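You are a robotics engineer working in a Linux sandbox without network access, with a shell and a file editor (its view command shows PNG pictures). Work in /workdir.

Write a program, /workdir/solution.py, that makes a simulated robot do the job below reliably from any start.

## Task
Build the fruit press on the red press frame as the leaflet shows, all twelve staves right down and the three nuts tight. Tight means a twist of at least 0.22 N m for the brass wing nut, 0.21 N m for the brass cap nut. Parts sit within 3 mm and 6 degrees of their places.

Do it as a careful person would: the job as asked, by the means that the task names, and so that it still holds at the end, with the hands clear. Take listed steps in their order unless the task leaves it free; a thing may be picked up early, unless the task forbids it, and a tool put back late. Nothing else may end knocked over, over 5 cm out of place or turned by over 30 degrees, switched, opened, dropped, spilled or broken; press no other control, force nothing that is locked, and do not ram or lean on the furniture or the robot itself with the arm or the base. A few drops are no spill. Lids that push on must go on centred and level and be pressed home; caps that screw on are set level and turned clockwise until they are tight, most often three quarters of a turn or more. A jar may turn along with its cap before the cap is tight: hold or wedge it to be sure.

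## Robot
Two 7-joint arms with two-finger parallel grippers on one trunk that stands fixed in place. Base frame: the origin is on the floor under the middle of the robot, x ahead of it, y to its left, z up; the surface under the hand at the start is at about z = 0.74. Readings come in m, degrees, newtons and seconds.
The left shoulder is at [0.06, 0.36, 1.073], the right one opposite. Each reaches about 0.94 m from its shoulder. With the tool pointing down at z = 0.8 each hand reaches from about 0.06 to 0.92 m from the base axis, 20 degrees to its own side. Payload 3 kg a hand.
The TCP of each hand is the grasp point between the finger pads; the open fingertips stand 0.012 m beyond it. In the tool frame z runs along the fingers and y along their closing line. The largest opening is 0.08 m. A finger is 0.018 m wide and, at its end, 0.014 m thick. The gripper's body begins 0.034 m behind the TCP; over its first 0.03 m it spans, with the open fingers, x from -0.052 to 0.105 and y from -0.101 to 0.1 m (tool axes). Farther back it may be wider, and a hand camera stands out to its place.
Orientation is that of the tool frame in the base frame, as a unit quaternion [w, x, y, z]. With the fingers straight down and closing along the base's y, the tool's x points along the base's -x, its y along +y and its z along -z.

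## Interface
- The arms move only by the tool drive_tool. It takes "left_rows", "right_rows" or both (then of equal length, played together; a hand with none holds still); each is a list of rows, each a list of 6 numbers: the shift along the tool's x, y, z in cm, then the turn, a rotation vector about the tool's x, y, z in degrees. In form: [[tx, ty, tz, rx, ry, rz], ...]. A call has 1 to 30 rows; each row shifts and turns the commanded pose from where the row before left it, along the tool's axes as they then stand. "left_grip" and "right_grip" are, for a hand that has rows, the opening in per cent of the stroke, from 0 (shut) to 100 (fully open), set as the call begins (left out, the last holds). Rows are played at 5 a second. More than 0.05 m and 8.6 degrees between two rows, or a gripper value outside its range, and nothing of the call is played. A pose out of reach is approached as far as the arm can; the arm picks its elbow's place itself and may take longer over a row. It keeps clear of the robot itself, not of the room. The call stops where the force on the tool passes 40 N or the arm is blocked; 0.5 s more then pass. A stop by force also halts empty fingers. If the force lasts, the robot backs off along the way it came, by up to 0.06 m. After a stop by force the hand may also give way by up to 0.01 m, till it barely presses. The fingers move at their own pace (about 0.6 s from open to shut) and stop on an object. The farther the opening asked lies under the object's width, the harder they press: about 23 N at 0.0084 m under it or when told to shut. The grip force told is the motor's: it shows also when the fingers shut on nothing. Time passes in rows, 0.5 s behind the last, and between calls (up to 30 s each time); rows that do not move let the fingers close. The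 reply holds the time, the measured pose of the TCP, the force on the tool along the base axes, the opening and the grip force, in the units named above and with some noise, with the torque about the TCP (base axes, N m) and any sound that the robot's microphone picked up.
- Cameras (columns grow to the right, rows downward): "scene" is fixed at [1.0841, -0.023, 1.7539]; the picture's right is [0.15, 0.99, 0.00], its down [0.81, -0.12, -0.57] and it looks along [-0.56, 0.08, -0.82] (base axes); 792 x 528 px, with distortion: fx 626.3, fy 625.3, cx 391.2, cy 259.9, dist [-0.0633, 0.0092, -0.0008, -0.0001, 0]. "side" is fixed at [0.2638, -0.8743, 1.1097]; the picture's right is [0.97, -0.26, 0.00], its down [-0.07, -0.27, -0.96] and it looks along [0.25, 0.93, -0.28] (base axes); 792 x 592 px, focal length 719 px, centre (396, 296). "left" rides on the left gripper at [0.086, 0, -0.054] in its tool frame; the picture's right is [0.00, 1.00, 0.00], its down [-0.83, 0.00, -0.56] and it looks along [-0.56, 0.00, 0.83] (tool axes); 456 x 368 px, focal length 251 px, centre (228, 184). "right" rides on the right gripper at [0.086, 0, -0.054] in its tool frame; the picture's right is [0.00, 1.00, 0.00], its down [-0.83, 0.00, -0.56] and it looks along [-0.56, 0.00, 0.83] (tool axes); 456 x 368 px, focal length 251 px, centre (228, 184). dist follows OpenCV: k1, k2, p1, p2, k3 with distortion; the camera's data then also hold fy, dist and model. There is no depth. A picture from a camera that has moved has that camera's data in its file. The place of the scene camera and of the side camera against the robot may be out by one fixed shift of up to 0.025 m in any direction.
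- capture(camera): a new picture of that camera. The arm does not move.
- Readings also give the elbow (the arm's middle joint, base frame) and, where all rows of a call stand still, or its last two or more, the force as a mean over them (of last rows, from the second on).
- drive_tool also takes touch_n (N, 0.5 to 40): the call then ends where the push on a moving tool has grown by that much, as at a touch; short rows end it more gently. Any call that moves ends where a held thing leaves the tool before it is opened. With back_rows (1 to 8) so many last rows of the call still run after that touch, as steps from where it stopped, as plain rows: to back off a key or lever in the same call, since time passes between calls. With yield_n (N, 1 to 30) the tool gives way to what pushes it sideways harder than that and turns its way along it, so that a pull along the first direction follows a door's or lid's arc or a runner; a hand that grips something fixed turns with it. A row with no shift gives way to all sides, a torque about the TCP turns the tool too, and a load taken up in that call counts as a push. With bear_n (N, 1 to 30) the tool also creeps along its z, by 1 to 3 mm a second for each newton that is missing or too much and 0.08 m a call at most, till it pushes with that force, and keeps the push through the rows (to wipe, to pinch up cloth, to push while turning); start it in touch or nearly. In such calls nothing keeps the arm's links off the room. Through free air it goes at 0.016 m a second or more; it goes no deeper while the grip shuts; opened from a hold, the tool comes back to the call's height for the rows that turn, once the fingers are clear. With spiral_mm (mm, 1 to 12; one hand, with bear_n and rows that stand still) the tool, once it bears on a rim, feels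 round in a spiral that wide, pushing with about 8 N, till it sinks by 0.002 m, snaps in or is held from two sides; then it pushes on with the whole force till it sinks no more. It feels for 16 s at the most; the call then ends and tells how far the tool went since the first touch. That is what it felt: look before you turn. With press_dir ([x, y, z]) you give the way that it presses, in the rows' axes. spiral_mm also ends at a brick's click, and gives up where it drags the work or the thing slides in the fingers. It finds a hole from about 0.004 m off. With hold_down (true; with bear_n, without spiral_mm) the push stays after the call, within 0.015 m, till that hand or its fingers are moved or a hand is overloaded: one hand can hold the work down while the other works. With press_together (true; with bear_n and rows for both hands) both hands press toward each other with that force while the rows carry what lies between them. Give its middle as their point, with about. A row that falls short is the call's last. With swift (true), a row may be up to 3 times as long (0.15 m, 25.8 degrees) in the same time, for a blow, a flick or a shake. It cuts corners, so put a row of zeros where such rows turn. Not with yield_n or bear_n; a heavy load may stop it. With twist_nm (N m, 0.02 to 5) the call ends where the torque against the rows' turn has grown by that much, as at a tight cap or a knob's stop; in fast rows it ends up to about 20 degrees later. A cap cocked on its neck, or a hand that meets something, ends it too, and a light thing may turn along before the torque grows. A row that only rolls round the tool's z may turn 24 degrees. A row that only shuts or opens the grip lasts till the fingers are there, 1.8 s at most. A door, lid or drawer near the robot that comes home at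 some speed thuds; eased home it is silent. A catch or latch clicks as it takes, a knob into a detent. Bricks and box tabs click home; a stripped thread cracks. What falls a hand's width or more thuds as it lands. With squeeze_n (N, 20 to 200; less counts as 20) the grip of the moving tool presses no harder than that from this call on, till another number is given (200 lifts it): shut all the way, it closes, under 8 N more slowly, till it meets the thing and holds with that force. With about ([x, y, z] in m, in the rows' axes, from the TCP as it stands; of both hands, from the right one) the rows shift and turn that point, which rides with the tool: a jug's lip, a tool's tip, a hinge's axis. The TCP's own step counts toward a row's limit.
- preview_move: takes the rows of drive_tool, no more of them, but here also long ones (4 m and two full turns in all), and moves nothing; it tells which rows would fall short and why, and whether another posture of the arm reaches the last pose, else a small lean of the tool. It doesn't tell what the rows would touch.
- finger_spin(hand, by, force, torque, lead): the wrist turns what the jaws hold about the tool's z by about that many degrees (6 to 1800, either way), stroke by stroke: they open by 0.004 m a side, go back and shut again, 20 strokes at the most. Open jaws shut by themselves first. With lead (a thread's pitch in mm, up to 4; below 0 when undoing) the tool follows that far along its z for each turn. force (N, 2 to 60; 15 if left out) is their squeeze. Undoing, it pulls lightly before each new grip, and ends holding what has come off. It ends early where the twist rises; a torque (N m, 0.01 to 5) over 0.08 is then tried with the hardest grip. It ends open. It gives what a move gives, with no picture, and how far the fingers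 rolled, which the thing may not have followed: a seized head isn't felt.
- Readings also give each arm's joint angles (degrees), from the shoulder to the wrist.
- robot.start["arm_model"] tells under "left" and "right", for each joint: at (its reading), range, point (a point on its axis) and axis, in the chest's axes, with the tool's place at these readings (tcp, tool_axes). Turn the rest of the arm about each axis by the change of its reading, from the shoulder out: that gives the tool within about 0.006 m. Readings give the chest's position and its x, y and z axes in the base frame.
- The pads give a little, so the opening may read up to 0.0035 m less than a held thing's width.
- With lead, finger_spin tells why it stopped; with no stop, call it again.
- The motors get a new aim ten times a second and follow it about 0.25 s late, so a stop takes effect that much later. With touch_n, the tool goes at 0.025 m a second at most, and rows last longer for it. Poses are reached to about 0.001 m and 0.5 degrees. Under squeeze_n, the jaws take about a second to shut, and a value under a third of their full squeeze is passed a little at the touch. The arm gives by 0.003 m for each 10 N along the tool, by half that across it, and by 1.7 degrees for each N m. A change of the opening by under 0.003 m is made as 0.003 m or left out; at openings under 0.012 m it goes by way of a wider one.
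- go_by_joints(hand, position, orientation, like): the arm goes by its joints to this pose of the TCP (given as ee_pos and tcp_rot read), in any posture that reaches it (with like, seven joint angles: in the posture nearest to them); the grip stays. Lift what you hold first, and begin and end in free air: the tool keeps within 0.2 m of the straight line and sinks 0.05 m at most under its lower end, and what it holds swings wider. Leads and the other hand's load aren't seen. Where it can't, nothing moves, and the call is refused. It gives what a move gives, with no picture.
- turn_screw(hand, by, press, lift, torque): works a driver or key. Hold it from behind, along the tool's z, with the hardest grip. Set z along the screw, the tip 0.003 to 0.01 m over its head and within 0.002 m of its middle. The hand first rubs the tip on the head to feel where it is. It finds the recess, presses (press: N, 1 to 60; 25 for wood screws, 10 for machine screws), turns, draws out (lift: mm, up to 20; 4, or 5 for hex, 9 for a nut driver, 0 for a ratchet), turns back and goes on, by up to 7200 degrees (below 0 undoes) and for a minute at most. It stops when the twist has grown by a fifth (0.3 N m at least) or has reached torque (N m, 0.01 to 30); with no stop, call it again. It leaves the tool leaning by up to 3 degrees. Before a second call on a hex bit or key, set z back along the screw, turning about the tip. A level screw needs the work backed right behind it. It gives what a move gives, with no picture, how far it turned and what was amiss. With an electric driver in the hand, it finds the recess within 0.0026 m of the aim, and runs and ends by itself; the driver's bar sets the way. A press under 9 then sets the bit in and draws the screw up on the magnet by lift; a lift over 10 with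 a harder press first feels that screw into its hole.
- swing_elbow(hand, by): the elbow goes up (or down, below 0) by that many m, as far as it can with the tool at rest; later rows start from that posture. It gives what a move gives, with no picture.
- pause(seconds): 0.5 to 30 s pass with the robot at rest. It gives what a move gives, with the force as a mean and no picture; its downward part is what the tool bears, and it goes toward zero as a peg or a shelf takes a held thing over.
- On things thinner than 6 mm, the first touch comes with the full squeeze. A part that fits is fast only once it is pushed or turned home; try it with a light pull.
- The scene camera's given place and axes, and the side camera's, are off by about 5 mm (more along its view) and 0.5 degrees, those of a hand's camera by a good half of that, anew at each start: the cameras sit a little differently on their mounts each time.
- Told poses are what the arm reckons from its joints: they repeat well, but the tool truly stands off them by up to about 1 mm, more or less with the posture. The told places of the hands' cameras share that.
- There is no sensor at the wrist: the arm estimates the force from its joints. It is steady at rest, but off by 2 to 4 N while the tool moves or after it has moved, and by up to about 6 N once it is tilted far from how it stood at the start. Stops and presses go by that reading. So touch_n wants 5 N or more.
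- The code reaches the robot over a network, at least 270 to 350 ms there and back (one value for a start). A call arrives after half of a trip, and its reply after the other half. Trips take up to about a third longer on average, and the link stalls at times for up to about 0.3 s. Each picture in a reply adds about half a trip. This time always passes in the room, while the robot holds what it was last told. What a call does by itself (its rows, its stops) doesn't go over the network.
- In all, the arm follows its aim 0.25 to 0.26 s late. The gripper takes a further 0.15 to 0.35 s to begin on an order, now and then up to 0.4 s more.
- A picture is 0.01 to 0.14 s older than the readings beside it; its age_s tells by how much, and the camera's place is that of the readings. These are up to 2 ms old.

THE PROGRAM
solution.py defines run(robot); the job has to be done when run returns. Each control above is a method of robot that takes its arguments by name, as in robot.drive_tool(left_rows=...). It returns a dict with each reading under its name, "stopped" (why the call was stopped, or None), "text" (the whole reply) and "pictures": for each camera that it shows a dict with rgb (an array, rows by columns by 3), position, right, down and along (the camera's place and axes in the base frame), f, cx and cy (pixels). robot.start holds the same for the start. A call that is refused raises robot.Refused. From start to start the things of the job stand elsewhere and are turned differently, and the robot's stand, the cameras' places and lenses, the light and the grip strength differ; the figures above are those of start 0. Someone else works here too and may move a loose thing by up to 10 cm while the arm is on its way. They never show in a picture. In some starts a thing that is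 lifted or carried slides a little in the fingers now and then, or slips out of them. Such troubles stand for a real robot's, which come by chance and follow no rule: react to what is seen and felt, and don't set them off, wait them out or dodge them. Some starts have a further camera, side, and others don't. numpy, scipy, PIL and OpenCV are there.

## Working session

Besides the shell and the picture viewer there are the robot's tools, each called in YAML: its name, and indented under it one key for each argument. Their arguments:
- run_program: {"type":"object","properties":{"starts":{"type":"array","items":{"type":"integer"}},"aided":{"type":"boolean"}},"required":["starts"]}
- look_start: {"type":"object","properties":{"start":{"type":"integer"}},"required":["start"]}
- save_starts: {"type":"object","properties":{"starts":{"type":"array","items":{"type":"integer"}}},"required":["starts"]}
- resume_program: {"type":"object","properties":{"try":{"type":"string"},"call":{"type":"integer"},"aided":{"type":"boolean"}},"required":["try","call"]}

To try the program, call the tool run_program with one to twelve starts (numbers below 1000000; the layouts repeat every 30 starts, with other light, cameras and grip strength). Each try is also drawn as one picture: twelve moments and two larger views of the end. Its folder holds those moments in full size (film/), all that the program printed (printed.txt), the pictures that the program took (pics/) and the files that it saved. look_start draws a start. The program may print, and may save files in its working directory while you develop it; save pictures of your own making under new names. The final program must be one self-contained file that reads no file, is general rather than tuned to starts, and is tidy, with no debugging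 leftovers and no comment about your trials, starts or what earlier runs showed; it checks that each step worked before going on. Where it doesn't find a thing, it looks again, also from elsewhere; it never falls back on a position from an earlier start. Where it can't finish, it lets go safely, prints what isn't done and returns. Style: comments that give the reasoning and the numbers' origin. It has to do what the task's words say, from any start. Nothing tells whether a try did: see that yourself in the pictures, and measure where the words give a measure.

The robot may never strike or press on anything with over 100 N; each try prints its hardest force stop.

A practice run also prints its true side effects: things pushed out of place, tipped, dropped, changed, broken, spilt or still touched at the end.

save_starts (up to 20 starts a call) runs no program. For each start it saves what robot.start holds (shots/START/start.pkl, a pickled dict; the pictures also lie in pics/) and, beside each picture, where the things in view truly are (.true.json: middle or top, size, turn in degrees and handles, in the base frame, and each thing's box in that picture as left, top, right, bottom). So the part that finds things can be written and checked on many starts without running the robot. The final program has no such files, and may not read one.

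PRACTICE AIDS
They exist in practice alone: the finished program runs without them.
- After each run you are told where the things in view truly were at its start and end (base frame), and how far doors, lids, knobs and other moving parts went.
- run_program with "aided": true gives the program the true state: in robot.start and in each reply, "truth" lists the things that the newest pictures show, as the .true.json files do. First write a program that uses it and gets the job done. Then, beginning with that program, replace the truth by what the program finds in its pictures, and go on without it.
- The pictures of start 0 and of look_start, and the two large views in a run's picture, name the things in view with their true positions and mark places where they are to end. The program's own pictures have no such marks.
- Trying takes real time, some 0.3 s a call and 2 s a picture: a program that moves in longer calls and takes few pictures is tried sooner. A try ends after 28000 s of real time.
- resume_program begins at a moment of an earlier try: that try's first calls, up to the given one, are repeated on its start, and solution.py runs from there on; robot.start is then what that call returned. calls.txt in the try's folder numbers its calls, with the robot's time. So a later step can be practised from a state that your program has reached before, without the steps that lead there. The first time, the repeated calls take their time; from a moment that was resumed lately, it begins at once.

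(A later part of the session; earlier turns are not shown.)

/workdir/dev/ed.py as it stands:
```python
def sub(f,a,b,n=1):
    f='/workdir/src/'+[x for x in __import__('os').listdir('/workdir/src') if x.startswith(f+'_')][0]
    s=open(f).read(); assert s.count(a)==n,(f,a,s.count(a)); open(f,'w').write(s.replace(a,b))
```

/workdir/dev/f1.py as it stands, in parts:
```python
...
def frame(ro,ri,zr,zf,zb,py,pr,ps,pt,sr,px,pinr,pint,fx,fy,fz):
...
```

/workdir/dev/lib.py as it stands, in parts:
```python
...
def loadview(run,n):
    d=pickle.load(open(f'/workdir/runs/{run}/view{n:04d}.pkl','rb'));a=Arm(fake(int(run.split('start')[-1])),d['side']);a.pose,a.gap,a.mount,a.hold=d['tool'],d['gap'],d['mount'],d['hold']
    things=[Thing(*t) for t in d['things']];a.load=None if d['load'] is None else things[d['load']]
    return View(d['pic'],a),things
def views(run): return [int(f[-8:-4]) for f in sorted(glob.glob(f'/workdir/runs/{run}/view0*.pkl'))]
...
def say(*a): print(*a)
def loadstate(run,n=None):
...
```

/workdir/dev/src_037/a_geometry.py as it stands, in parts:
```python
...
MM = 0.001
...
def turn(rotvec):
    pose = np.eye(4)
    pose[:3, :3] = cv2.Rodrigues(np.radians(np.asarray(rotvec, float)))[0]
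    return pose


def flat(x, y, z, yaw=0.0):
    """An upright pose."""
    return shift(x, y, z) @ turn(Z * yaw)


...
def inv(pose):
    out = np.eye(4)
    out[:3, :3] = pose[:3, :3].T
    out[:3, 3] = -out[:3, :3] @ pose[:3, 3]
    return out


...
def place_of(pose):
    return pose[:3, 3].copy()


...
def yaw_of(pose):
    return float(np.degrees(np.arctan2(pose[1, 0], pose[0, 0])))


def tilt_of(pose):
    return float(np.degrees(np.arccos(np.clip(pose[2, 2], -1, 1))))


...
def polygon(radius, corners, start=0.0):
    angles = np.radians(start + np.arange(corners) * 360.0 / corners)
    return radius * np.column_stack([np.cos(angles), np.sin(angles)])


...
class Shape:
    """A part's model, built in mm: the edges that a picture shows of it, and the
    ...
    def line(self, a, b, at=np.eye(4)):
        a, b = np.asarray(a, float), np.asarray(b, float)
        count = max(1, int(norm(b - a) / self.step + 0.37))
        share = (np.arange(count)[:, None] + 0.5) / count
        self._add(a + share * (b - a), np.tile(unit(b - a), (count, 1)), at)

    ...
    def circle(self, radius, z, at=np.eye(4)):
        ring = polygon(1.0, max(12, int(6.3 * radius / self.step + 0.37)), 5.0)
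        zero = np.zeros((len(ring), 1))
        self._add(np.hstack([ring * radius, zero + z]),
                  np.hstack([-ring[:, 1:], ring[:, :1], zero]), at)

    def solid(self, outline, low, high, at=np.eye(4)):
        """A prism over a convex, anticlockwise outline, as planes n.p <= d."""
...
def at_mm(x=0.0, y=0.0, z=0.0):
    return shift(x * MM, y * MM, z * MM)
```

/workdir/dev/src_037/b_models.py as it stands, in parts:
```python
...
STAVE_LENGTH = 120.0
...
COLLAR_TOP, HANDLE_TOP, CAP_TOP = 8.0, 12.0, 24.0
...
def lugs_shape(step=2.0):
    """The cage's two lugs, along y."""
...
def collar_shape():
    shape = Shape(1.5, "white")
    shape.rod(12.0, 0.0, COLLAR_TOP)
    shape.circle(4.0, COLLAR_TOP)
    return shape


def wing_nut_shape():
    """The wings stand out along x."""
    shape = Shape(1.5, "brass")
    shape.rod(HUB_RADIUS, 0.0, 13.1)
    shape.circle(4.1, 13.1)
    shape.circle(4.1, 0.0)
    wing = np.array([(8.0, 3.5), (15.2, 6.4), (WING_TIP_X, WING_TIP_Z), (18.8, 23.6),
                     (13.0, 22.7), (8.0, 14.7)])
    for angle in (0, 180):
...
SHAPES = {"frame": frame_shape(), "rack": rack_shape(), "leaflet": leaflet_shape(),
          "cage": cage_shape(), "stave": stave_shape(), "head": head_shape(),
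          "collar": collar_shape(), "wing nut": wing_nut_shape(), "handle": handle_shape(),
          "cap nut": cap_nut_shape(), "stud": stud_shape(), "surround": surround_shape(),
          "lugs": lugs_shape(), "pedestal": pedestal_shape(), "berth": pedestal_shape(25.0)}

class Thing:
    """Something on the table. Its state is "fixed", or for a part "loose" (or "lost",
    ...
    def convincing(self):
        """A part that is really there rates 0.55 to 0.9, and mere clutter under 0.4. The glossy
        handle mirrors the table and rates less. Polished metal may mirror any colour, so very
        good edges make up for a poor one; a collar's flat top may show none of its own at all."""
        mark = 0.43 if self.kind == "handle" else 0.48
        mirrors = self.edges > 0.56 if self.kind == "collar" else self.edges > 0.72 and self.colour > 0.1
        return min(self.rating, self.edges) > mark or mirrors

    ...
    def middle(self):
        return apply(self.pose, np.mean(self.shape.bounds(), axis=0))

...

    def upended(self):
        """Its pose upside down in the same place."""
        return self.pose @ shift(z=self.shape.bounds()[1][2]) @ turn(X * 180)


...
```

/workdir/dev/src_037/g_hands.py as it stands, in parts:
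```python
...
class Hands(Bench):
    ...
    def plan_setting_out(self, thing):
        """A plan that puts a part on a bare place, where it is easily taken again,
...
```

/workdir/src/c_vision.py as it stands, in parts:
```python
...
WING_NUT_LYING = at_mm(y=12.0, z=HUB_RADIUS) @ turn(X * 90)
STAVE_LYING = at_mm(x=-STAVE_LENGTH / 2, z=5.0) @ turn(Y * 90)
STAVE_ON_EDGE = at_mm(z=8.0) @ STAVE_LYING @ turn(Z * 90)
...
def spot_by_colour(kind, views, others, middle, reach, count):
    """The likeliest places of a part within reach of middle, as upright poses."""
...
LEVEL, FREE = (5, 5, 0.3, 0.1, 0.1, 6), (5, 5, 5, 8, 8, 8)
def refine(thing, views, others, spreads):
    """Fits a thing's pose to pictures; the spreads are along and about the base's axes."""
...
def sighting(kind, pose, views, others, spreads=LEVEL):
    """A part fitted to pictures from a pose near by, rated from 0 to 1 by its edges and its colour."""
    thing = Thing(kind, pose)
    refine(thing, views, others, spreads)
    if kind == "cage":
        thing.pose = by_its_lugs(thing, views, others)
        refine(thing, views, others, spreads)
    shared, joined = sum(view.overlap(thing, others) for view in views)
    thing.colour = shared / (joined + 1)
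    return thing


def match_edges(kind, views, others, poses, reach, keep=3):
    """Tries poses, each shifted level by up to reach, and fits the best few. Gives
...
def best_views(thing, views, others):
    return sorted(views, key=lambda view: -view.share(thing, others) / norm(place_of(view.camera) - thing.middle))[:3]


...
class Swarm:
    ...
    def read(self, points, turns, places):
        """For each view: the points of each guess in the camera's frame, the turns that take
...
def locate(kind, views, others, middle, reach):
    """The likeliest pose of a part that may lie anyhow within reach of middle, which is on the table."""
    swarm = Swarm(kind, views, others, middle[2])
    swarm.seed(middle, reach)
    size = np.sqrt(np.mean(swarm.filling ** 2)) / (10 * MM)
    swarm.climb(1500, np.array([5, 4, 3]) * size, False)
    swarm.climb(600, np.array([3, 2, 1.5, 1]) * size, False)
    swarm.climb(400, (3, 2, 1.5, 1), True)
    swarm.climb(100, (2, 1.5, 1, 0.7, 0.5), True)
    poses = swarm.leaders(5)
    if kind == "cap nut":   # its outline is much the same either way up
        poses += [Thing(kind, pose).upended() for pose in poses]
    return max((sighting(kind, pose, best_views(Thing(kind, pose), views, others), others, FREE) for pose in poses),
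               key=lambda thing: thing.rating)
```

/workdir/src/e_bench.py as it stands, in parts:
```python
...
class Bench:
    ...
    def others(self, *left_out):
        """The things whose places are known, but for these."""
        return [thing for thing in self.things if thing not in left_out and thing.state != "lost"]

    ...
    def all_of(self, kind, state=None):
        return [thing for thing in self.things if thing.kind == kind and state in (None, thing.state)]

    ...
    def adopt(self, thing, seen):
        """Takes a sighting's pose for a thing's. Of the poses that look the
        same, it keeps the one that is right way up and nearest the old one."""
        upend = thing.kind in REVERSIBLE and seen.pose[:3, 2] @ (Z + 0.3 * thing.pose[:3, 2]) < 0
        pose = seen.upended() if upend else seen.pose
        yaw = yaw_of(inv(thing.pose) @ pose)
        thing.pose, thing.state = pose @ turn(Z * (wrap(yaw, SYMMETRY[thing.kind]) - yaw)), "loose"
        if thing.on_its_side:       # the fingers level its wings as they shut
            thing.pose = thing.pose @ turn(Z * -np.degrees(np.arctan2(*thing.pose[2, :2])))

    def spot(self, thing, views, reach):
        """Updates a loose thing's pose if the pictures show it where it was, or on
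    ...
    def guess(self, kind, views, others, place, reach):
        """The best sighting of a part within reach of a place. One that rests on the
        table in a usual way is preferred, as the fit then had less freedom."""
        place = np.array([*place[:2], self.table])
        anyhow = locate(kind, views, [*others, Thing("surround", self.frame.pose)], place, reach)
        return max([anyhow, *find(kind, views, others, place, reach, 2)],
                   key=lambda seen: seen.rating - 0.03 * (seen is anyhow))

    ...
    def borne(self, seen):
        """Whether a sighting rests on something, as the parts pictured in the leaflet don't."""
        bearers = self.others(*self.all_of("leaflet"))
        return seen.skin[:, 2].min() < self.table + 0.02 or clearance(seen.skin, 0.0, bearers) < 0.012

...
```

```bash
cd /workdir && sed -n 1,200p src/c_vision.py
```

```text
# --------------------------------------------------------------------------
# Seeing. Colour tells roughly where a part is; the edges of its model, fitted
# to those of the picture, then give its pose to a fraction of a pixel.
# --------------------------------------------------------------------------

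def ramp(value, start, full):
    return np.clip((value - start) / (full - start), 0.0, 1.0)


class View:
    """A picture of a hand's camera, with the tool's pose at that moment."""

    def __init__(self, picture, arm):
        self.arm, self.tool, self.gap = arm, arm.pose.copy(), arm.gap
        self.fingers = finger_shape(round(arm.gap, 4))
        self.image = cv2.GaussianBlur(picture["rgb"].astype(np.float32), (0, 0), 0.6)
        # Pixel centres lie half a pixel off the corner-based cx and cy.
        self.lens = np.array([[picture["f"], 0, picture["cx"] - 0.5],
                              [0, picture["f"], picture["cy"] - 0.5], [0, 0, 1]])

    @property
    def camera(self):
        return self.tool @ self.arm.mount

    def pixels(self, points):
        """Where points of the camera's frame fall in the picture."""
        return points[..., :2] / np.maximum(points[..., 2:], 0.005) * self.lens[0, 0] + self.lens[:2, 2]

    def shows(self, points):
        rows, columns = self.image.shape[:2]
        spots = self.pixels(points)
        return (points[:, 2] > 0.02) & (spots > 4).all(axis=1) & (spots < (columns - 5, rows - 5)).all(axis=1)

    def blockers(self, things):
        """The fingers and the things, as shapes with poses in the camera's frame."""
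        return [(self.fingers, inv(self.arm.mount))] + [
            (thing.shape, inv(self.camera) @ thing.pose) for thing in things]

    def open_to(self, points, blockers):
        """Which points of the camera's frame the picture shows unhidden."""
        seen = self.shows(points)
        for shape, pose in blockers:
            if seen.any():
                local = inv(pose)
                seen[seen] = ~shape.hides(apply(local, points[seen]), place_of(local))
        return seen

    def share(self, thing, others):
        """The share of a thing that is in the picture and that nothing else hides."""
        return self.open_to(apply(inv(self.camera), thing.skin), self.blockers(others)).mean()

    def edges(self, shape, pose, blockers):
        """The visible edge points of a shape at a pose in the camera's frame,
        with their edges' directions."""
        points, tangents = shape.edges_from(place_of(inv(pose)))
        seen = self.open_to(apply(pose, points), [(shape, pose), *blockers])
        return points[seen], tangents[seen]

    def across(self, points, tangents):
        """Pixels of edge points of the camera's frame, and the normals there."""
        spots = self.pixels(points)
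        along = self.pixels(points + tangents * 1e-4) - spots
        along /= np.linalg.norm(along, axis=-1, keepdims=True) + 1e-12
        return spots, along[..., ::-1] * (1, -1)

    def search(self, spots, normals, reach):
        """Along each normal: the offset of the best step in colour, and its size."""
        offsets = np.arange(-reach - 1, reach + 1.01, 0.5)
        line = spots[:, None] + offsets[:, None] * normals[:, None]
        along = (normals[:, ::-1] * (1, -1))[:, None]
        profile = sum(cv2.remap(self.image, (line + k * along).astype(np.float32), None,
                                cv2.INTER_CUBIC, borderMode=cv2.BORDER_REPLICATE)
                      for k in (-1, 0, 1)) / 3
        slope = np.linalg.norm(profile[:, 2:] - profile[:, :-2], axis=2)
        before, here, after = slope[:, :-2], slope[:, 1:-1], slope[:, 2:]
        peak = (here >= before) & (here > after) & (here > 3.0)
        offset = offsets[2:-2] + peak * 0.25 * (before - after) / np.minimum(before - 2 * here + after, -1e-6)
        merit = peak * np.sqrt(here) * np.exp(-0.5 * (offset / (0.6 * reach)) ** 2)
        best = np.arange(len(spots)), merit.argmax(axis=1)
        return offset[best], here[best] * peak[best]

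    def grain(self):
        """The direction of the colour steps at each pixel, as a doubled angle so
        that dark-to-light and light-to-dark agree. Steps under 5 levels fade."""
        right, down = (cv2.Sobel(self.image, cv2.CV_32F, *order) / 8 for order in ((1, 0), (0, 1)))
        xx, yy, xy = (product.sum(axis=2) for product in (right * right, down * down, right * down))
        return cv2.GaussianBlur(np.dstack([xx - yy, 2 * xy]) / (xx + yy + 25.0)[..., None], (0, 0), 0.8)

    def scan(self, shape, pose, offsets, blockers):
        """How well a shape's edges agree with the picture's when it is moved by
        each of the offsets, all in the camera's frame: a sum, and of how many."""
        points, tangents = self.edges(shape, pose, blockers)
        if len(points) == 0:
            return np.zeros(len(offsets)), 0
        keep = slice(None, None, len(points) // 160 + 1)
        points, tangents = apply(pose, points[keep]), tangents[keep] @ pose[:3, :3].T
        nx, ny = self.across(points, tangents)[1].T
        found = cv2.remap(self.grain, self.pixels(points + offsets[:, None]).astype(np.float32), None,
                          cv2.INTER_LINEAR)
        return found[..., 0] @ (nx * nx - ny * ny) + found[..., 1] @ (2 * nx * ny), len(points)

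    def cover(self, blockers, margin=3):
        """A mask of the pixels that these shapes take up."""
        mask = np.zeros(self.image.shape[:2], np.uint8)
        for shape, pose in blockers:
            for _, _, corners in shape.solids:
                corners = apply(pose, corners)
                if corners[:, 2].max() > 0.02:
                    spots = np.round(self.pixels(corners)).astype(np.int32)
                    cv2.fillConvexPoly(mask, cv2.convexHull(spots), 1)
        return cv2.dilate(mask, np.ones((margin, margin), np.uint8)) > 0

    def tints(self):
        """How much each pixel looks like each material, from 0 to 1. Exposure and
        cast differ, so the colours are taken against the grey table's: as log
        ratios the paint is 0.7 redder, brass 0.7 and beech 0.3 yellower, steel
        0.5 lighter and the black parts 0.6 or more darker."""
        logs = np.log(self.image + 6.0)
        logs = np.dstack([logs.mean(axis=2), logs[..., 0] - logs[..., 1], logs[..., 1] - logs[..., 2]])
        plain = (np.abs(logs[..., 1:]) < 0.2).all(axis=2) & ~self.cover(self.blockers([]))
        light, red, yellow = np.moveaxis(logs - np.median(logs[plain | ~plain.any()], axis=0), 2, 0)
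        paint, brass = ramp(red, 0.35, 0.55), ramp(yellow, 0.42, 0.58)
        unyellow = 1 - ramp(yellow, 0.14, 0.26)
        return {"red": paint, "brass": brass * (1 - paint) * ramp(red, 0.0, 0.08),
                "wood": ramp(yellow, 0.12, 0.22) * (1 - brass) * (1 - paint),
                "black": ramp(-light - np.maximum(red, 0), 0.15, 0.5) * unyellow,
                "white": ramp(light, 0.1, 0.35) * (1 - ramp(red, 0.12, 0.25)) * unyellow}

    def render(self, blockers, colours, window=np.s_[:, :]):
        """The depth of the shapes at each pixel of a window, and for each of the colours
        whether the shapes could show it there."""
        rows, columns = np.indices(self.image.shape[:2], np.float32)[(..., *window)]
        rays = np.dstack([columns, rows, np.ones_like(rows)]) @ np.float32(np.linalg.inv(self.lens).T)
        depth, shown = np.full(rows.shape, 2.0, np.float32), np.zeros((*rows.shape, len(colours)), np.uint8)
        for shape, pose in blockers:
            for (normals, offsets, corners), colour in zip(shape.solids, shape.colours):
                corners = apply(pose, corners)
                spots, ahead = self.pixels(corners) - (columns[0, 0], rows[0, 0]), corners[:, 2] > 0.01
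                (left, top), (right, bottom) = np.maximum([spots.min(axis=0), spots.max(axis=0) + 2], 0).astype(int)
                box = np.s_[top:bottom, left:right] if ahead.all() else np.s_[:, :]
                if ahead.any() and depth[box].size:
                    normals = normals @ pose[:3, :3].T
                    rate = np.moveaxis(rays[box] @ np.float32(normals.T) + 1e-9, 2, 0)
                    far = np.float32(offsets + normals @ pose[:3, 3])[:, None, None] / rate
                    enter = np.where(rate < 0, far, 0).max(axis=0)
                    hit = (enter < np.where(rate > 0, far, 2).min(axis=0)) & (enter < depth[box])
                    depth[box][hit], shown[box][hit] = enter[hit], [other in colour for other in colours]
        return depth, shown

    def clues(self, shape, others, window=np.s_[:, :]):
        """For each pixel: the depth of the other things, how much it has one of a shape's
        colours, and how much of that the other things, 2 pixels wider, don't account for."""
        colours = sorted({colour.split()[0] for colour in shape.colours})
        depth, shown = self.render(self.blockers(others), colours, window)
        tints = np.dstack([self.tints[colour][window] for colour in colours])
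        shown = cv2.dilate(shown, np.ones((5, 5), np.uint8)).reshape(tints.shape)
        return depth, tints.max(axis=2), (tints * (1 - shown)).max(axis=2)

    def overlap(self, thing, others):
        """How well the pixels of a thing's colour, on it and round it, make up its outline:
        those that do, and all that count. Where the others have that colour too, few do."""
        own = self.blockers([thing])[1:]
        around = cv2.dilate(self.cover(own, 1).astype(np.uint8), np.ones((9, 9), np.uint8))
        if not around.any():
            return np.zeros(2)
        window = ndimage.find_objects(around)[0]
        depth, tint, new = self.clues(thing.shape, others, window)
        own = self.render(own, [], window)[0] < np.minimum(depth + 2 * MM, 1.9)
        return np.array([new[own].sum(), (new * around[window]).sum() + (1 - 0.9 * tint - 0.1 * new)[own].sum()])

    def from_above(self, image, corner, step, size):
        """An image of this view, resampled over a level grid of the base frame."""
        pose = inv(self.camera)
        plane = self.lens @ np.column_stack([pose[:3, 0] * step, pose[:3, 1] * step, apply(pose, corner)])
        return cv2.warpPerspective(image, plane, size, flags=cv2.WARP_INVERSE_MAP | cv2.INTER_LINEAR)


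class Fit:
    """Fits models' edges to pictures.

    sights: (view, shape, pose_of, blockers) each, where pose_of(x) is the
    shape's pose in the camera's frame. spreads: how far each number of x (mm or
    degrees) may be expected off 0. reaches: the search's width in each round."""

    def __init__(self, sights, spreads, reaches=(5, 3, 2, 1.5)):
        self.x = np.zeros(len(spreads))
        prior = np.diag(1.0 / np.asarray(spreads, float) ** 2)
        self.doubt, self.match, self.count = np.asarray(spreads, float), 0.0, 0
        for reach in reaches:
            parts = [self.measure(*sight, reach) for sight in sights]
            parts = [part for part in parts if part is not None]
            if not parts:
                return
            miss, slopes, trust = (np.concatenate(column) for column in zip(*parts))
            step = np.zeros(len(self.x))
            for _ in range(8):
```

```bash
cd /workdir && sed -n 1,345p src/g_hands.py
```

```text
# --------------------------------------------------------------------------
# Taking a part up, setting it down and fitting it in.
# --------------------------------------------------------------------------

DEAR = 1.0      # a grip of this price comes within 3 mm of something, or near a joint's end
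SWIVELS = (0, 25, -25, 50, -50)


@dataclasses.dataclass
class Plan:
    arm: Arm
    grip: Grip
    goal: np.ndarray
    first: float        # the price of taking the part
    total: float        # and of putting it at its goal as well


class Hands(Bench):
    def __init__(self, robot):
        super().__init__(robot)
        self.trying = []        # the tool's pose in the grip that is being tried
        self.missed = []        # and in those that ended in trouble

    # ---- planning

    def price(self, arm, pose, gap, things, back=Z, out=None, swivel=0.0):
        """What a pose of the hand costs, come to along back and from high above, and left by
        the shift out: 0 if it is easy, 1 or so near a joint's end or an obstacle, or infinite."""
        skin = apply(pose, np.vstack([arm.skin, finger_skin(round(gap, 3))]))
        # A few of the hand's points rule most poses out at little cost.
        if pose[2, 2] > -0.45 or skin[:, 2].min() < self.table - MM or any(
                clearance(skin[::every], 0.0, things, MM) < 0.5 * MM for every in (11, 1)):
            return np.inf
        start = arm.natural(pose, swivel)
        if start is None:
            return np.inf
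        across = ramp(arm.sign * (self.frame.pose[1, 3] - pose[1, 3]), 0.05, 0.35)
        tried = sum(norm(place_of(pose) - place_of(other)) < 0.02 and norm(rotvec_of(inv(pose) @ other)) < 20
                    for other in self.missed)
        price = 0.6 * (across + tried) + (0.2 * abs(start[6] - arm.limits[6].mean()) + 0.4 * abs(start[4])) / 180
        # Each way is traced up to the height at which a stave passes over the posts.
        room, slack = 0.008, arm.slack(start)
        highs = np.arange(0.04, max(0.05, self.table + 0.33 - pose[2, 3]), 0.04)
        for way in [HOVER * back] + ([] if out is None else [out]):
            joints = start
            for move in [way * share for share in np.linspace(0, 1, int(norm(way) / 0.015) + 2)] + [way + high * Z for high in highs]:
                station = shift(*move) @ pose
                joints = arm.solve(station, joints, 8)
                slack = min(slack, arm.slack(joints) + 4)
                if slack < 6:
                    return np.inf
                room = clearance(*arm.balls(station, joints, gap, False), [*things, arm.berth], room)
                if room < 0.5 * MM:
                    return np.inf
        # The arm takes up its posture on the way to the hover, so that must have one too.
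        if arm.natural(shift(*HOVER * back) @ pose, swivel) is None:
            return np.inf
        return float(price + ramp(slack, 25, 6) + 2 * ramp(room, 0.008, 0.0) ** 2)

    def passes(self, thing, things, *ways, give=MM):
        """Whether a thing can be shifted by these ways in turn without running into the others."""
        skin = thing.skin
        least = min(clearance(skin, 0.0, things, 2 * MM), 2 * MM) - give
        for way in ways:
            if clearance(np.vstack(np.linspace(skin, skin + way, int(norm(way) / 0.005) + 2)), 0.0, things, 2 * MM) < least:
                return False
            skin = skin + way
        return True

    def ways_out(self, thing, things):
        """The shortest few shifts that free a part, if it can't be lifted straight up."""
        if thing.kind == "stave" and tilt_of(thing.pose) < 40:      # it stands, or leans in a slot
            return [0.04 * thing.pose[:3, 2]] * (tilt_of(thing.pose) > 3)
        if self.passes(thing, things, 0.2 * Z):
            return []
        ways = (way for far in (10, 20, 40, 70, 100) for rise in (3, far) for way in ring(far, rise) * MM)
        return list(itertools.islice((way for way in ways if self.passes(thing, things, way, 0.2 * Z)), 3))

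    def reaches(self, thing, grips, things):
        """Yields (price, arm, grip) for the grips that an arm can get to, the cheap ones
        first. Dear grips are only worked out when the cheaper ones are used up."""
        waiting = []
        for grip in sorted(grips, key=lambda grip: grip.price):
            while waiting and waiting[0][0] < grip.price + 0.3:
                yield waiting.pop(0)
            tool = thing.pose @ grip.pose
            for arm in self.arms:
                price = grip.price + self.price(arm, tool, grip.opening, things, grip.back(tool), grip.out, grip.swivel)
                if price < np.inf:
                    waiting.append((price + 0.15 * (arm is not self.active), arm, grip))
            waiting.sort(key=lambda pick: pick[0])
        yield from waiting

    def picks(self, thing, grips, things):
        """The same for taking a thing up. Failing a way out it is just pulled, and may work itself free."""
        if ways := self.ways_out(thing, things):
            grips = ([dataclasses.replace(grip, out=way) for grip in grips for way in ways]
                     + [dataclasses.replace(grip, price=grip.price + 2 * DEAR) for grip in grips])
        return self.reaches(thing, [dataclasses.replace(grip, swivel=swivel, price=grip.price + bool(swivel) * (0.6 + abs(swivel) / 150))
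                                    for grip in grips for swivel in SWIVELS], things)

    def effort(self, thing, things):
        """The price of taking a thing from among these things, in whatever way."""
        return next(self.picks(thing, all_grips(thing), things), [np.inf])[0]

    def plan(self, thing, grips, goals_for):
        """A cheap choice of arm, grip and goal, or None. goals_for(grip) gives poses with their prices."""
        things, known, best = self.others(thing), {}, None
        for first, arm, grip in self.picks(thing, grips, things):
            if (best and (first > best.total or len(known) > 120)) or len(known) > 1500:
                break
            for goal, extra in goals_for(grip):
                tool = goal @ grip.pose
                key = arm.side, grip.slant, tuple(np.round(tool, 3).ravel())
                if key not in known:
                    known[key] = self.price(arm, tool, grip.width + 0.01, things, grip.back(tool), HOVER * Z if grip.slant else None)
                if first + known[key] + extra < (best.total if best else np.inf):
                    best = Plan(arm, grip, goal, first, first + known[key] + extra)
        return best

    def free_spots(self, thing):
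        """Bare places beyond the racks, two on each side, from which an arm can take
        the thing to its seat. The table's edge is 0.25 m before the frame."""
        able = [arm for arm in self.arms if arm.stretch(place_of(thing.seat)) < REACH]
        radius, spots = thing.radius, []
        for side in (1, -1):
            rated = []
            for x, y in itertools.product(np.arange(-0.17, 0.14, 0.05), (0.33, 0.38, 0.43, 0.48, 0.53)):
                place = apply(self.frame.pose, (x, side * y, 0))
                room = clearance(np.array([place + 0.005 * Z]), 0.0, self.others(thing), radius + 0.09)
                # An arm is most at ease 0.45 m from its shoulder.
                strain = min((abs(arm.stretch(place) - 0.45) for arm in able), default=1.0)
                if (room > radius + 0.01 and x - radius > -0.22 and strain < REACH - 0.47
                        and (norm(place - thing.middle) > 0.06 or not thing.upright)):
                    rated.append((0.3 * strain - room + 0.1 * y + 0.5 * max(0.0, -0.1 - x), place))
            spots += [place for _, place in sorted(rated, key=lambda item: item[0])[:2]]
        return spots

    def plan_setting_out(self, thing):
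        """A plan that puts a part on a bare place, where it is easily taken again,
        and swings it toward upright on the way."""
        spots, others = self.free_spots(thing), self.others(thing)
        now = 0.8 * (not thing.upright) + (tilt_of(thing.pose) > 115)
        grips = []
        for grip in all_grips(thing):
            # A rough grip makes an unsure swing, and mere moves, one after another, lead nowhere.
            left = landing(thing.kind, inv(grip.pose))[0]
            doubt = 0.3 * grip.rough if left < now else 0.7 * thing.moves
            grips.append(dataclasses.replace(grip, price=grip.price + left + doubt))

        @functools.cache
        def next_swing(k, heading):
            """A part put on its side is taken again by a hand that leans over its top."""
            if thing.kind == "wing nut":
                tool = flat(*spots[k], heading + 90) @ WING_NUT_LYING @ RAISING_GRIPS[1].pose
            else:
                tool = hand_pose(spots[k] + 0.04 * Z, heading, -48)
            return min(2.0, *(self.price(arm, tool, 0.054, others) for arm in self.arms))

        def goals_for(grip):
            left, pose = landing(thing.kind, inv(grip.pose))
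            for k, yaw in itertools.product(range(len(spots)), range(0, 360, 45)):
                goal = flat(*spots[k], yaw) @ pose
                heading = 15 * round(np.degrees(np.arctan2(goal[1, 2], goal[0, 2])) / 15)
                yield goal, (left >= 0.8 and next_swing(k, heading)) + 0.3 * norm(spots[k] - thing.middle)

        return self.plan(thing, grips, goals_for)

    def ways_to_room(self, thing):
        """Shifts along the table that give a part more room overhead, each with what it gains."""
        things, ways = self.others(thing), []

        def room(way):
            over = thing.middle + way + np.outer((0.0, 0.04, 0.08, 0.14, 0.2), Z)
            return np.mean([clearance(point[None], 0.0, things, 0.13) for point in over])

        for along in ring(0.02, 0, 24):
            free = itertools.takewhile(lambda way: (thing.middle + way)[0] > self.frame.pose[0, 3] - 0.19
                                       and self.passes(thing, things, way, give=4 * MM), np.outer(range(1, 8), along))
            gains = [(room(way) - room(0 * way) - 0.07 * norm(way), way) for way in free]
            ways += [(gain, way) for gain, way in gains if 0.004 < gain >= max(gains, key=lambda item: item[0])[0]
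                     or 0.004 < gain and abs(norm(way) - 0.04) < MM]
        return ways

    def plan_dragging(self, thing):
        """A plan that slides a part along under the shut fingers' tips, to where it has more room."""
        things, ways = self.others(thing), self.ways_to_room(thing)
        stances = (grip for *_, grip in self.reaches(thing, fingertips_on(thing), things))
        grips = [dataclasses.replace(grip, price=grip.price + 3 - 40 * gain, out=way)
                 for grip in itertools.islice(stances, 16) for gain, way in ways]
        for price, arm, grip in self.reaches(thing, grips, things):
            return Plan(arm, grip, shift(*grip.out) @ thing.pose, price, price)
        return None

    def plan_raking(self, thing, rake):
        """A plan that gets the handle behind a part, then the shift by which it leaves there
        and the push that it gives; or None. It comes in and leaves along its own arm."""
        things, picks, best = self.others(thing, rake), {}, None
        for hold in RAKE_GRIPS:
            grips = [dataclasses.replace(hold, pose=turn(Z * about) @ hold.pose) for about in range(0, 360, 90)]
            for first, arm, grip in self.reaches(rake, grips, self.others(rake)):
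                picks.setdefault((arm, id(hold)), (first, arm, grip, hold.pose))
        pushes = [(price - 40 * gain, pose, way) for gain, way in self.ways_to_room(thing)
                  for price, pose in rakings(thing, way, self.table)]
        for price, pose, way in sorted(pushes, key=lambda push: push[0]):
            if best and price > best[0].total:
                break
            placed, out = Thing("handle", pose), -0.08 * pose[:3, 0]
            if (clearance(placed.skin, 0.0, things) > 2 * MM and self.passes(placed, things, way)
                    and self.passes(placed, things, out, 0.2 * Z)):
                for first, arm, grip, hold in picks.values():
                    total = price + first + self.price(arm, pose @ hold, grip.width, things, out / HOVER, way)
                    if total < (best[0].total if best else np.inf):
                        best = Plan(arm, grip, pose @ hold @ inv(grip.pose), first, total), out, way
        return best

    # ---- taking

    def take(self, thing):
        """Gets a part into a hand, held so that it can go to its seat; gives the plan. A part
        that lies badly is first set out; one that can't be gripped is first dragged, or else raked."""
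        part = PARTS[thing.kind]
        goals = [(thing.seat @ turn(Z * yaw), 0.0) for yaw in range(0, 360, part.period)]
        for _ in range(12):
            plan = self.plan(thing, part.grips, lambda grip: goals)
            if plan and plan.first < (DEAR if thing.kind in SMALL or not thing.upright else 3 * DEAR):
                detour = None
            else:
                detour = self.plan_setting_out(thing)
            if plan and not (detour and detour.first + 0.3 < plan.first):
                if self.pick(thing, plan):
                    return plan
            elif not (detour and detour.first < 3.5 * DEAR) and (slide := self.plan_dragging(thing)):
                self.drag(thing, slide)
            elif detour:
                self.set_out(thing, detour)
            elif not self.rake_out(thing):
                raise Stuck(f"no hand can take the {thing.kind} to its seat")
        raise Trouble(f"the {thing.kind} could not be got ready")

    def approach(self, thing, plan):
        """Looks from close by, then brings the fingers to the thing; False if it is not
        where the plan had it, so that a new plan is needed."""
        arm, grip = plan.arm, plan.grip
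        planned = thing.pose @ grip.pose
        self.trying = [planned]
        say('pick' if grip.opening else 'drag', thing.kind, arm.side, f'{plan.first:.2f}/{plan.total:.2f} rough {grip.rough} slant {grip.slant} lean {180 - tilt_of(planned):.0f} yaw {yaw_of(planned @ FINGERS_DOWN):.0f} -> {yaw_of(plan.goal @ grip.pose @ FINGERS_DOWN):.0f} tilt {tilt_of(thing.pose):.0f} -> {tilt_of(plan.goal):.0f}', f'swivel {grip.swivel}' * bool(grip.swivel), '' if grip.out is None else grip.out / MM)  #DEV
        self.travel(arm, shift(*grip.back(planned) * HOVER) @ planned, grip.opening, grip.swivel)
        view = arm.look()
        if view.share(thing, self.others(thing)) > 0.3 and not self.spot(thing, [view], 0.15):
            self.missed += self.trying
            self.search(thing)
            return False
        tool = thing.pose @ grip.pose
        moved, back, things = inv(planned) @ tool, grip.back(tool), self.others(thing)
        if (norm(place_of(moved)) > 0.006 or norm(rotvec_of(moved)) > 8
                or self.price(arm, tool, grip.opening, things, back, grip.out, grip.swivel) > plan.first + DEAR):
            return False
        # The arm has the last word on its posture. The links' balls are some 5 mm too large.
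        joints = arm.solve(tool, arm.joints, 12)
        if joints is None or clearance(*arm.balls(tool, joints, grip.opening), things) < -0.005:
            say('posture', arm.joints)  #DEV
            self.missed += self.trying
            return False
        if arm.follow(between(arm.pose, shift(*back * 0.03) @ tool, 0.01, 4.0), rest=1):
            arm.follow(between(arm.pose, tool, 0.005), touch_n=TOUCH)
        if norm(place_of(inv(arm.pose) @ tool)) > 0.002:
            say('missed', place_of(inv(arm.pose) @ tool) / MM, arm.force, arm.stopped)  #DEV
            arm.slide(back * HOVER, 0.012)
            raise Trouble(f"the fingers met something on their way to the {thing.kind}")
        return True

    def pick(self, thing, plan):
        """Grips a thing and lifts it; False if a new plan is needed."""
        if not self.approach(thing, plan):
            return False
        arm, grip = plan.arm, plan.grip
        miss, back = place_of(inv(arm.pose) @ thing.pose @ grip.pose), grip.back(arm.pose)
        arm.set_grip(0.0)
        say('grasp', miss / MM, 'gap', arm.gap, f'of {grip.width:.4f}', arm.force, arm.reply[arm.side + '_grasp_force'])  #DEV
        if not grip.fits(arm.gap):
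            arm.set_grip(grip.opening)
            arm.slide(back * HOVER, 0.012)
            raise Trouble(f"the {thing.kind} could not be gripped")
        # The shutting fingers have centred the part between them.
        arm.load, arm.hold, arm.held_gap = thing, shift(miss[0], 0, miss[2]) @ inv(grip.pose), arm.gap
        thing.home = thing.pose
        if grip.out is not None:
            arm.slide(grip.out, 0.006, rest=1)
        else:
            arm.slide(back * (HOVER if grip.slant else 0.03), 0.012, rest=0)
        return True

    def drag(self, thing, plan):
        """The pads have more friction on a part than the table has, if not by much: it may lag."""
        if not self.approach(thing, plan):
            return
        arm = plan.arm
        bearing = {"bear_n": 10, "press_dir": (-arm.pose[2, :3]).tolist()}
        arm.drive([STILL] * 5, **bearing)
        arm.slide(plan.grip.out, 0.005, rest=1, **bearing)
        say('dragged', (place_of(arm.pose) - place_of(plan.goal @ plan.grip.pose)) / MM, arm.force, arm.stopped)  #DEV
        arm.slide(HOVER * Z, 0.012)
        self.missed += self.trying
        thing.pose = plan.goal
        if not self.spot(thing, [arm.look()], 0.1):
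            self.search(thing)

    def rake_out(self, thing):
        """Pushes a part out from where no finger gets to, if the cross handle is still free
        for that, and lays the handle back; tells whether there was a way."""
        rake = self.all_of("handle")[0]
        raking = thing.kind in (*SMALL, "stave") and rake.state == "loose" and rake.upright and self.plan_raking(thing, rake)
        if not raking:
            return False
        plan, out, way = raking
        say('rake', thing.kind, (thing.middle - place_of(self.frame.pose)) / MM, 'way', way / MM, 'out', out / MM)  #DEV
        if self.pick(rake, plan):
            arm, tool = plan.arm, plan.goal @ plan.grip.pose
            self.travel(arm, shift(*out + HOVER * Z) @ tool)
            arm.look()  #DEV
            passed = [arm.pose]
            for goal in (shift(*out) @ tool, tool, shift(*way) @ tool):
                if not arm.follow(between(arm.pose, goal, 0.005), touch_n=TOUCH):
                    break
                passed.append(goal)
                arm.look()  #DEV
            say('raked', len(passed), arm.force, arm.gap, arm.stopped)  #DEV
            for goal in passed[::-1]:
                arm.follow(between(arm.pose, goal, 0.012))
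            self.set_down(arm, rake.home)
            self.missed.append(tool)
            rake.pose, thing.pose = rake.home, shift(*way) @ thing.pose
            self.search(thing)
        return True

    def check_hold(self, arm, view):
        """Measures how the load sits in the fingers, and tells how far that has
        changed. It can slide along the pads and turn between them, but hardly
        move in other ways."""
        thing, camera, fingers = arm.load, inv(arm.mount), view.blockers([])

        def fitted(hold):
```

```bash
cd /workdir && cat > /tmp/e2.py <<'EOF'
exec(open('/workdir/dev/ed.py').read())
sub('b', '''    shape.circle(4.0, COLLAR_TOP)
    return shape
''', '''    shape.circle(4.0, COLLAR_TOP)
    return shape


def crown_shape():
    """All that shows of a collar on its rim, with its y up: the rest mirrors the table."""
    shape, arc = Shape(1.5, "white"), polygon(12.0, 24)[2:11]
    shape.solid(arc, 0.0, COLLAR_TOP)
    for (a, b), z in itertools.product(zip(arc, arc[1:]), (0.0, COLLAR_TOP)):
        shape.line([*a, z], [*b, z])
    return shape
''')
sub('b', '''"lugs": lugs_shape(), "pedestal"''', '''"lugs": lugs_shape(), "crown": crown_shape(), "pedestal"''')
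EOF
python3 /tmp/e2.py
cat > dev/t41.py <<'EOF'
exec(open('/workdir/dev/lib.py').read())
import re
run='037_start94'
N=views(run)
L=open(f'/workdir/runs/{run}/say.txt').read().split('\n')
RIM=at_mm(y=4,z=11.3)@turn(X*90)
done=0
for k,l in enumerate(L):
    m=re.match(r'\[(\d+) \d+s\] close (\d+) \[(.*?)\]',l)
    if not m or 'guess collar' not in L[k-1]: continue
    b=int(m[1]);a=int(re.match(r'\[(\d+)',L[k-2] if 'close' in L[k-2] else L[k-1])[1]); p=np.array(m[3].split(),float)
    if p[2]>25 or b>1700: continue
    ns=[n for n in N if a<n<=b]
    if not ns: continue
    V=[loadview(run,n) for n in ns];T=V[0][1];V=[v for v,_ in V]
    fr=[t for t in T if t.kind=='frame'][0];others=[t for t in T if t.state!='lost' and not(t.kind=='collar' and t.state=='loose')]
    at=place_of(fr.pose)+np.r_[p[:2]*MM,0]
    poses=[flat(*at,y)@RIM for y in range(0,180,10)]
    bv=best_views(Thing('collar',poses[0]),V,others)
    c=match_edges('crown',bv,others,poses,.01); w=match_edges('collar',bv,others,poses,.01)
    f=lambda t:f"{np.round((place_of(t.pose@at_mm(z=4))-place_of(fr.pose))/MM,1)} yaw {yaw_of(t.pose)%180:.0f} {t.edges:.2f}/{t.colour:.2f}"
    sp=spot_by_colour('collar',V,others,at,.057,2)
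    print(b,len(ns),'crown',f(c),'whole',f(w),[np.round((place_of(s)-at)[:2]/MM) for s in sp])
EOF
OMP_NUM_THREADS=1 python3 dev/t41.py
```

```text
575 4 crown [ -25.7 -301.8   11.3] yaw 23 0.39/0.45 whole [ -22.7 -300.1   10.8] yaw 45 0.39/0.61 [array([-1., -1.])]
619 4 crown [ -36.3 -321.    11.2] yaw 23 0.36/0.45 whole [ -31.9 -320.2   10.4] yaw 85 0.29/0.63 [array([-1., -1.])]
679 2 crown [346.6 213.3  11.3] yaw 16 0.23/0.41 whole [344.2 233.2  11.3] yaw 7 0.42/0.66 [array([-3.,  3.]), array([-17.,   3.])]
684 2 crown [343.3 239.3  11.3] yaw 11 0.27/0.41 whole [360.4 231.9  10.9] yaw 98 0.46/0.44 [array([-3.,  3.]), array([  3., -51.])]
686 1 crown [342.4 237.1  11.3] yaw 166 0.24/0.35 whole [343.9 231.3  11.3] yaw 11 0.29/0.65 [array([3., 1.]), array([1., 3.])]
703 7 crown [   1.5 -513.3   11.3] yaw 21 0.67/0.57 whole [   1.5 -513.1   11.3] yaw 22 0.43/0.29 [array([ 5., -3.])]
727 4 crown [193.4 205.4  11.3] yaw 143 0.46/0.00 whole [178.5 195.2  11.2] yaw 98 0.47/0.02 [array([-5.,  5.]), array([ 9., 27.])]
751 2 crown [346.9 218.9  11.2] yaw 15 0.21/0.34 whole [344.2 232.2  11.5] yaw 10 0.30/0.67 [array([-5.,  1.]), array([  1., -51.])]
754 1 crown [351.6 229.3  11.3] yaw 59 0.32/0.23 whole [344.5 231.4  11.3] yaw 6 0.29/0.64 [array([-1.,  1.]), array([-3.,  3.])]
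756 1 crown [355.  234.4  11.3] yaw 90 0.37/0.13 whole [344.7 230.6  11.3] yaw 11 0.30/0.65 [array([-5.,  3.]), array([-3.,  3.])]
803 4 crown [-92.3 713.5  11.6] yaw 173 0.41/0.23 whole [-99.2 704.   11.1] yaw 159 0.27/0.36 [array([35., -1.]), array([-51.,  -1.])]
811 4 crown [355.9 177.9  11.3] yaw 112 0.55/0.28 whole [350.6 194.6  11.4] yaw 14 0.27/0.56 [array([1., 1.]), array([  3., -13.])]
816 2 crown [363.4 219.6  11.3] yaw 98 0.47/0.19 whole [362.8 223.9  11.3] yaw 99 0.50/0.27 [array([-3.,  1.]), array([  7., -55.])]
823 2 crown [342.5 236.4  11.4] yaw 158 0.30/0.35 whole [343.4 233.9  11.4] yaw 7 0.43/0.65 [array([3., 3.]), array([  7., -51.])]
841 6 crown [   1.9 -513.1   11.4] yaw 22 0.65/0.61 whole [   1.  -513.4   11.2] yaw 23 0.45/0.35 [array([3., 3.]), array([-3., 15.])]
851 4 crown [  94.1 -236.6   11.5] yaw 175 0.47/0.03 whole [ 103.3 -230.1   11.9] yaw 89 0.54/0.03 []
860 1 crown [ 397.5 -159.4   11.3] yaw 5 0.26/0.32 whole [ 399.6 -171.1   11.3] yaw 179 0.28/0.61 [array([ 3., -5.]), array([-9., 55.])]
862 1 crown [ 397.3 -153.2   11.3] yaw 5 0.24/0.31 whole [ 399.8 -170.5   11.3] yaw 1 0.28/0.62 [array([ 3., -1.]), array([-9., 57.])]
864 1 crown [ 398.7 -154.1   11.3] yaw 5 0.24/0.30 whole [ 402.6 -168.5   11.3] yaw 106 0.26/0.62 [array([ 5., -1.]), array([-7., 57.])]
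883 7 crown [   0.9 -513.5   11.3] yaw 23 0.70/0.59 whole [   1.1 -513.4   11.2] yaw 24 0.54/0.31 [array([7., 1.]), array([ 1., 13.])]
894 2 crown [ 392.  -121.4   11.3] yaw 3 0.33/0.37 whole [ 392.8 -129.3   11.3] yaw 176 0.29/0.58 [array([ 13., -49.]), array([ 1., 11.])]
905 4 crown [   1.2 -513.2   11.5] yaw 23 0.63/0.66 whole [   1.2 -513.3   11.4] yaw 23 0.46/0.36 [array([-7., -3.]), array([-7., 11.])]
908 1 crown [ 397.  -152.2   11.3] yaw 5 0.28/0.30 whole [ 399.6 -169.9   11.3] yaw 180 0.27/0.60 [array([ 9., -1.]), array([-3., 57.])]
935 7 crown [ 234.2 -169.6   11.2] yaw 102 0.28/0.00 whole [ 246.1 -191.2   11.5] yaw 38 0.31/0.00 [array([ -9., -45.])]
974 5 crown [-132.7  236.5   11.3] yaw 0 0.67/0.00 whole [-149.9  231.6   11.2] yaw 108 0.58/0.03 []
```

```bash
cd /workdir && cat > /tmp/e3.py <<'EOF'
exec(open('/workdir/dev/ed.py').read())
sub('b', '''        mirrors = self.edges > 0.56 if self.kind == "collar" else self.edges > 0.72 and self.colour > 0.1
''', '''        flat_top = self.kind == "collar" and not self.on_its_rim
        mirrors = self.edges > 0.56 if flat_top else self.edges > 0.72 and self.colour > 0.1
''')
sub('b', '''    def upended(self):
''', '''    @property
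    def on_its_rim(self):
        return self.kind == "collar" and abs(self.pose[2, 2]) < 0.05

    def levelled(self):
        """Its pose, turned about its own z so that its y is up."""
        return self.pose @ turn(Z * -np.degrees(np.arctan2(*self.pose[2, :2])))

    def upended(self):
''')
sub('e', '''            thing.pose = thing.pose @ turn(Z * -np.degrees(np.arctan2(*thing.pose[2, :2])))
''', '''            thing.pose = thing.levelled()
''')
sub('c', '''    thing = Thing(kind, pose)
    refine(thing, views, others, spreads)
    if kind == "cage":
''', '''    thing = Thing(kind, pose)
    if thing.on_its_rim and spreads == LEVEL:
        thing.shape, thing.pose = SHAPES["crown"], thing.levelled()
    refine(thing, views, others, spreads)
    if kind == "cage":
''')
sub('c', '''    thing.colour = shared / (joined + 1)
''', '''    thing.shape, thing.colour = SHAPES[kind], shared / (joined + 1)
''')
sub('c', '''    return max((sighting(kind, pose, best_views(Thing(kind, pose), views, others), others, FREE) for pose in poses),
               key=lambda thing: thing.rating)
''', '''    found = [sighting(kind, pose, best_views(Thing(kind, pose), views, others), others, FREE) for pose in poses]
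    if kind == "collar":
        rims = [flat(*swarm.places[0, :2], middle[2], yaw) @ COLLAR_ON_RIM for yaw in range(0, 180, 10)]
        found.append(match_edges(kind, best_views(found[0], views, others), others, rims, 0.01))
    return max(found, key=lambda thing: thing.rating)
''')
sub('c', '''STAVE_LYING = at_mm(x=-STAVE_LENGTH / 2''', '''COLLAR_ON_RIM = at_mm(y=COLLAR_TOP / 2, z=11.5) @ turn(X * 90)
STAVE_LYING = at_mm(x=-STAVE_LENGTH / 2''')
EOF
python3 /tmp/e3.py; ls runs/037_start94/state*.pkl | sed -n 20,36p | tr '\n' ' '
cat > dev/t42.py <<'EOF'
exec(open('/workdir/dev/lib.py').read())
run='037_start94'
s=loadstate(run,643)
c=[t for t in s.all_of('collar') if t.state!='built in'][0]
print(c.state)
for a in s.arms: a.load=None
N=views(run)
for a,b in ((694,703),(832,841),(873,883),(894,905)):
    V=[loadview(run,n)[0] for n in N if a<n<=b]
    c.state='lost'
    g=s.guess('collar',V,s.others(c),place_of(s.frame.pose)+[0,-.509,0],.057)
    print((g.middle-place_of(s.frame.pose))/MM,tilt_of(g.pose),g.edges,g.colour,g.convincing,s.borne(g))
s.adopt(c,g)
print(s.spot(c,V[:1],.15),s.spot(c,V[1:2],.15),s.spot(c,V[2:3],.15),tilt_of(c.pose))
t=time.time();p=s.plan_setting_out(c);print(time.time()-t)
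tool=c.pose@p.grip.pose
print(p.arm.side,p.first,p.total,p.grip.width,'lean',180-tilt_of(tool),'->',180-tilt_of(p.goal@p.grip.pose),tilt_of(p.goal),place_of(inv(p.grip.pose)@at_mm(z=4))/MM)
EOF
OMP_NUM_THREADS=1 python3 dev/t42.py
```

```text
runs/037_start94/state0396.pkl runs/037_start94/state0434.pkl runs/037_start94/state0481.pkl runs/037_start94/state0499.pkl runs/037_start94/state0515.pkl runs/037_start94/state0541.pkl runs/037_start94/state0575.pkl runs/037_start94/state0583.pkl runs/037_start94/state0619.pkl runs/037_start94/state0635.pkl runs/037_start94/state0643.pkl runs/037_start94/state0982.pkl runs/037_start94/state1405.pkl runs/037_start94/state1746.pkl runs/037_start94/state2127.pkl runs/037_start94/state2539.pkl runs/037_start94/state2893.pkl lost
[   0.953 -513.454   11.353] 90.0059988058392 0.6701350745016956 0.6371338 True True
[   1.976 -513.038   11.574] 90.00126013574958 0.6490092615484249 0.61079615 True True
[   1.289 -513.222   11.579] 89.9984446994978 0.6859297148523028 0.54215574 True True
[   1.298 -513.239   11.552] 90.00678072289135 0.6345810505946305 0.66395116 True True
spot collar ['0.41/0.10', '0.27/0.31', '0.36/0.21'] [ -5.673 -10.884   9.226 -15.    112.709 109.426]
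spot collar ['0.30/0.15', '0.25/0.24', '0.24/0.23'] [-10.774 -10.147  -6.068 -14.997 112.712 109.422]
spot collar ['0.65/0.67'] [-0.272  0.069 -0.321  0.08   1.2   -8.219]
False False True 89.98742894938195
2.2563395500183105
right 1.440697065247263 1.5429666803052537 0.02397942120073865 lean 20.00744816256011 -> 48.0 157.91794330397764 [-10.029  -0.      7.53 ]
```

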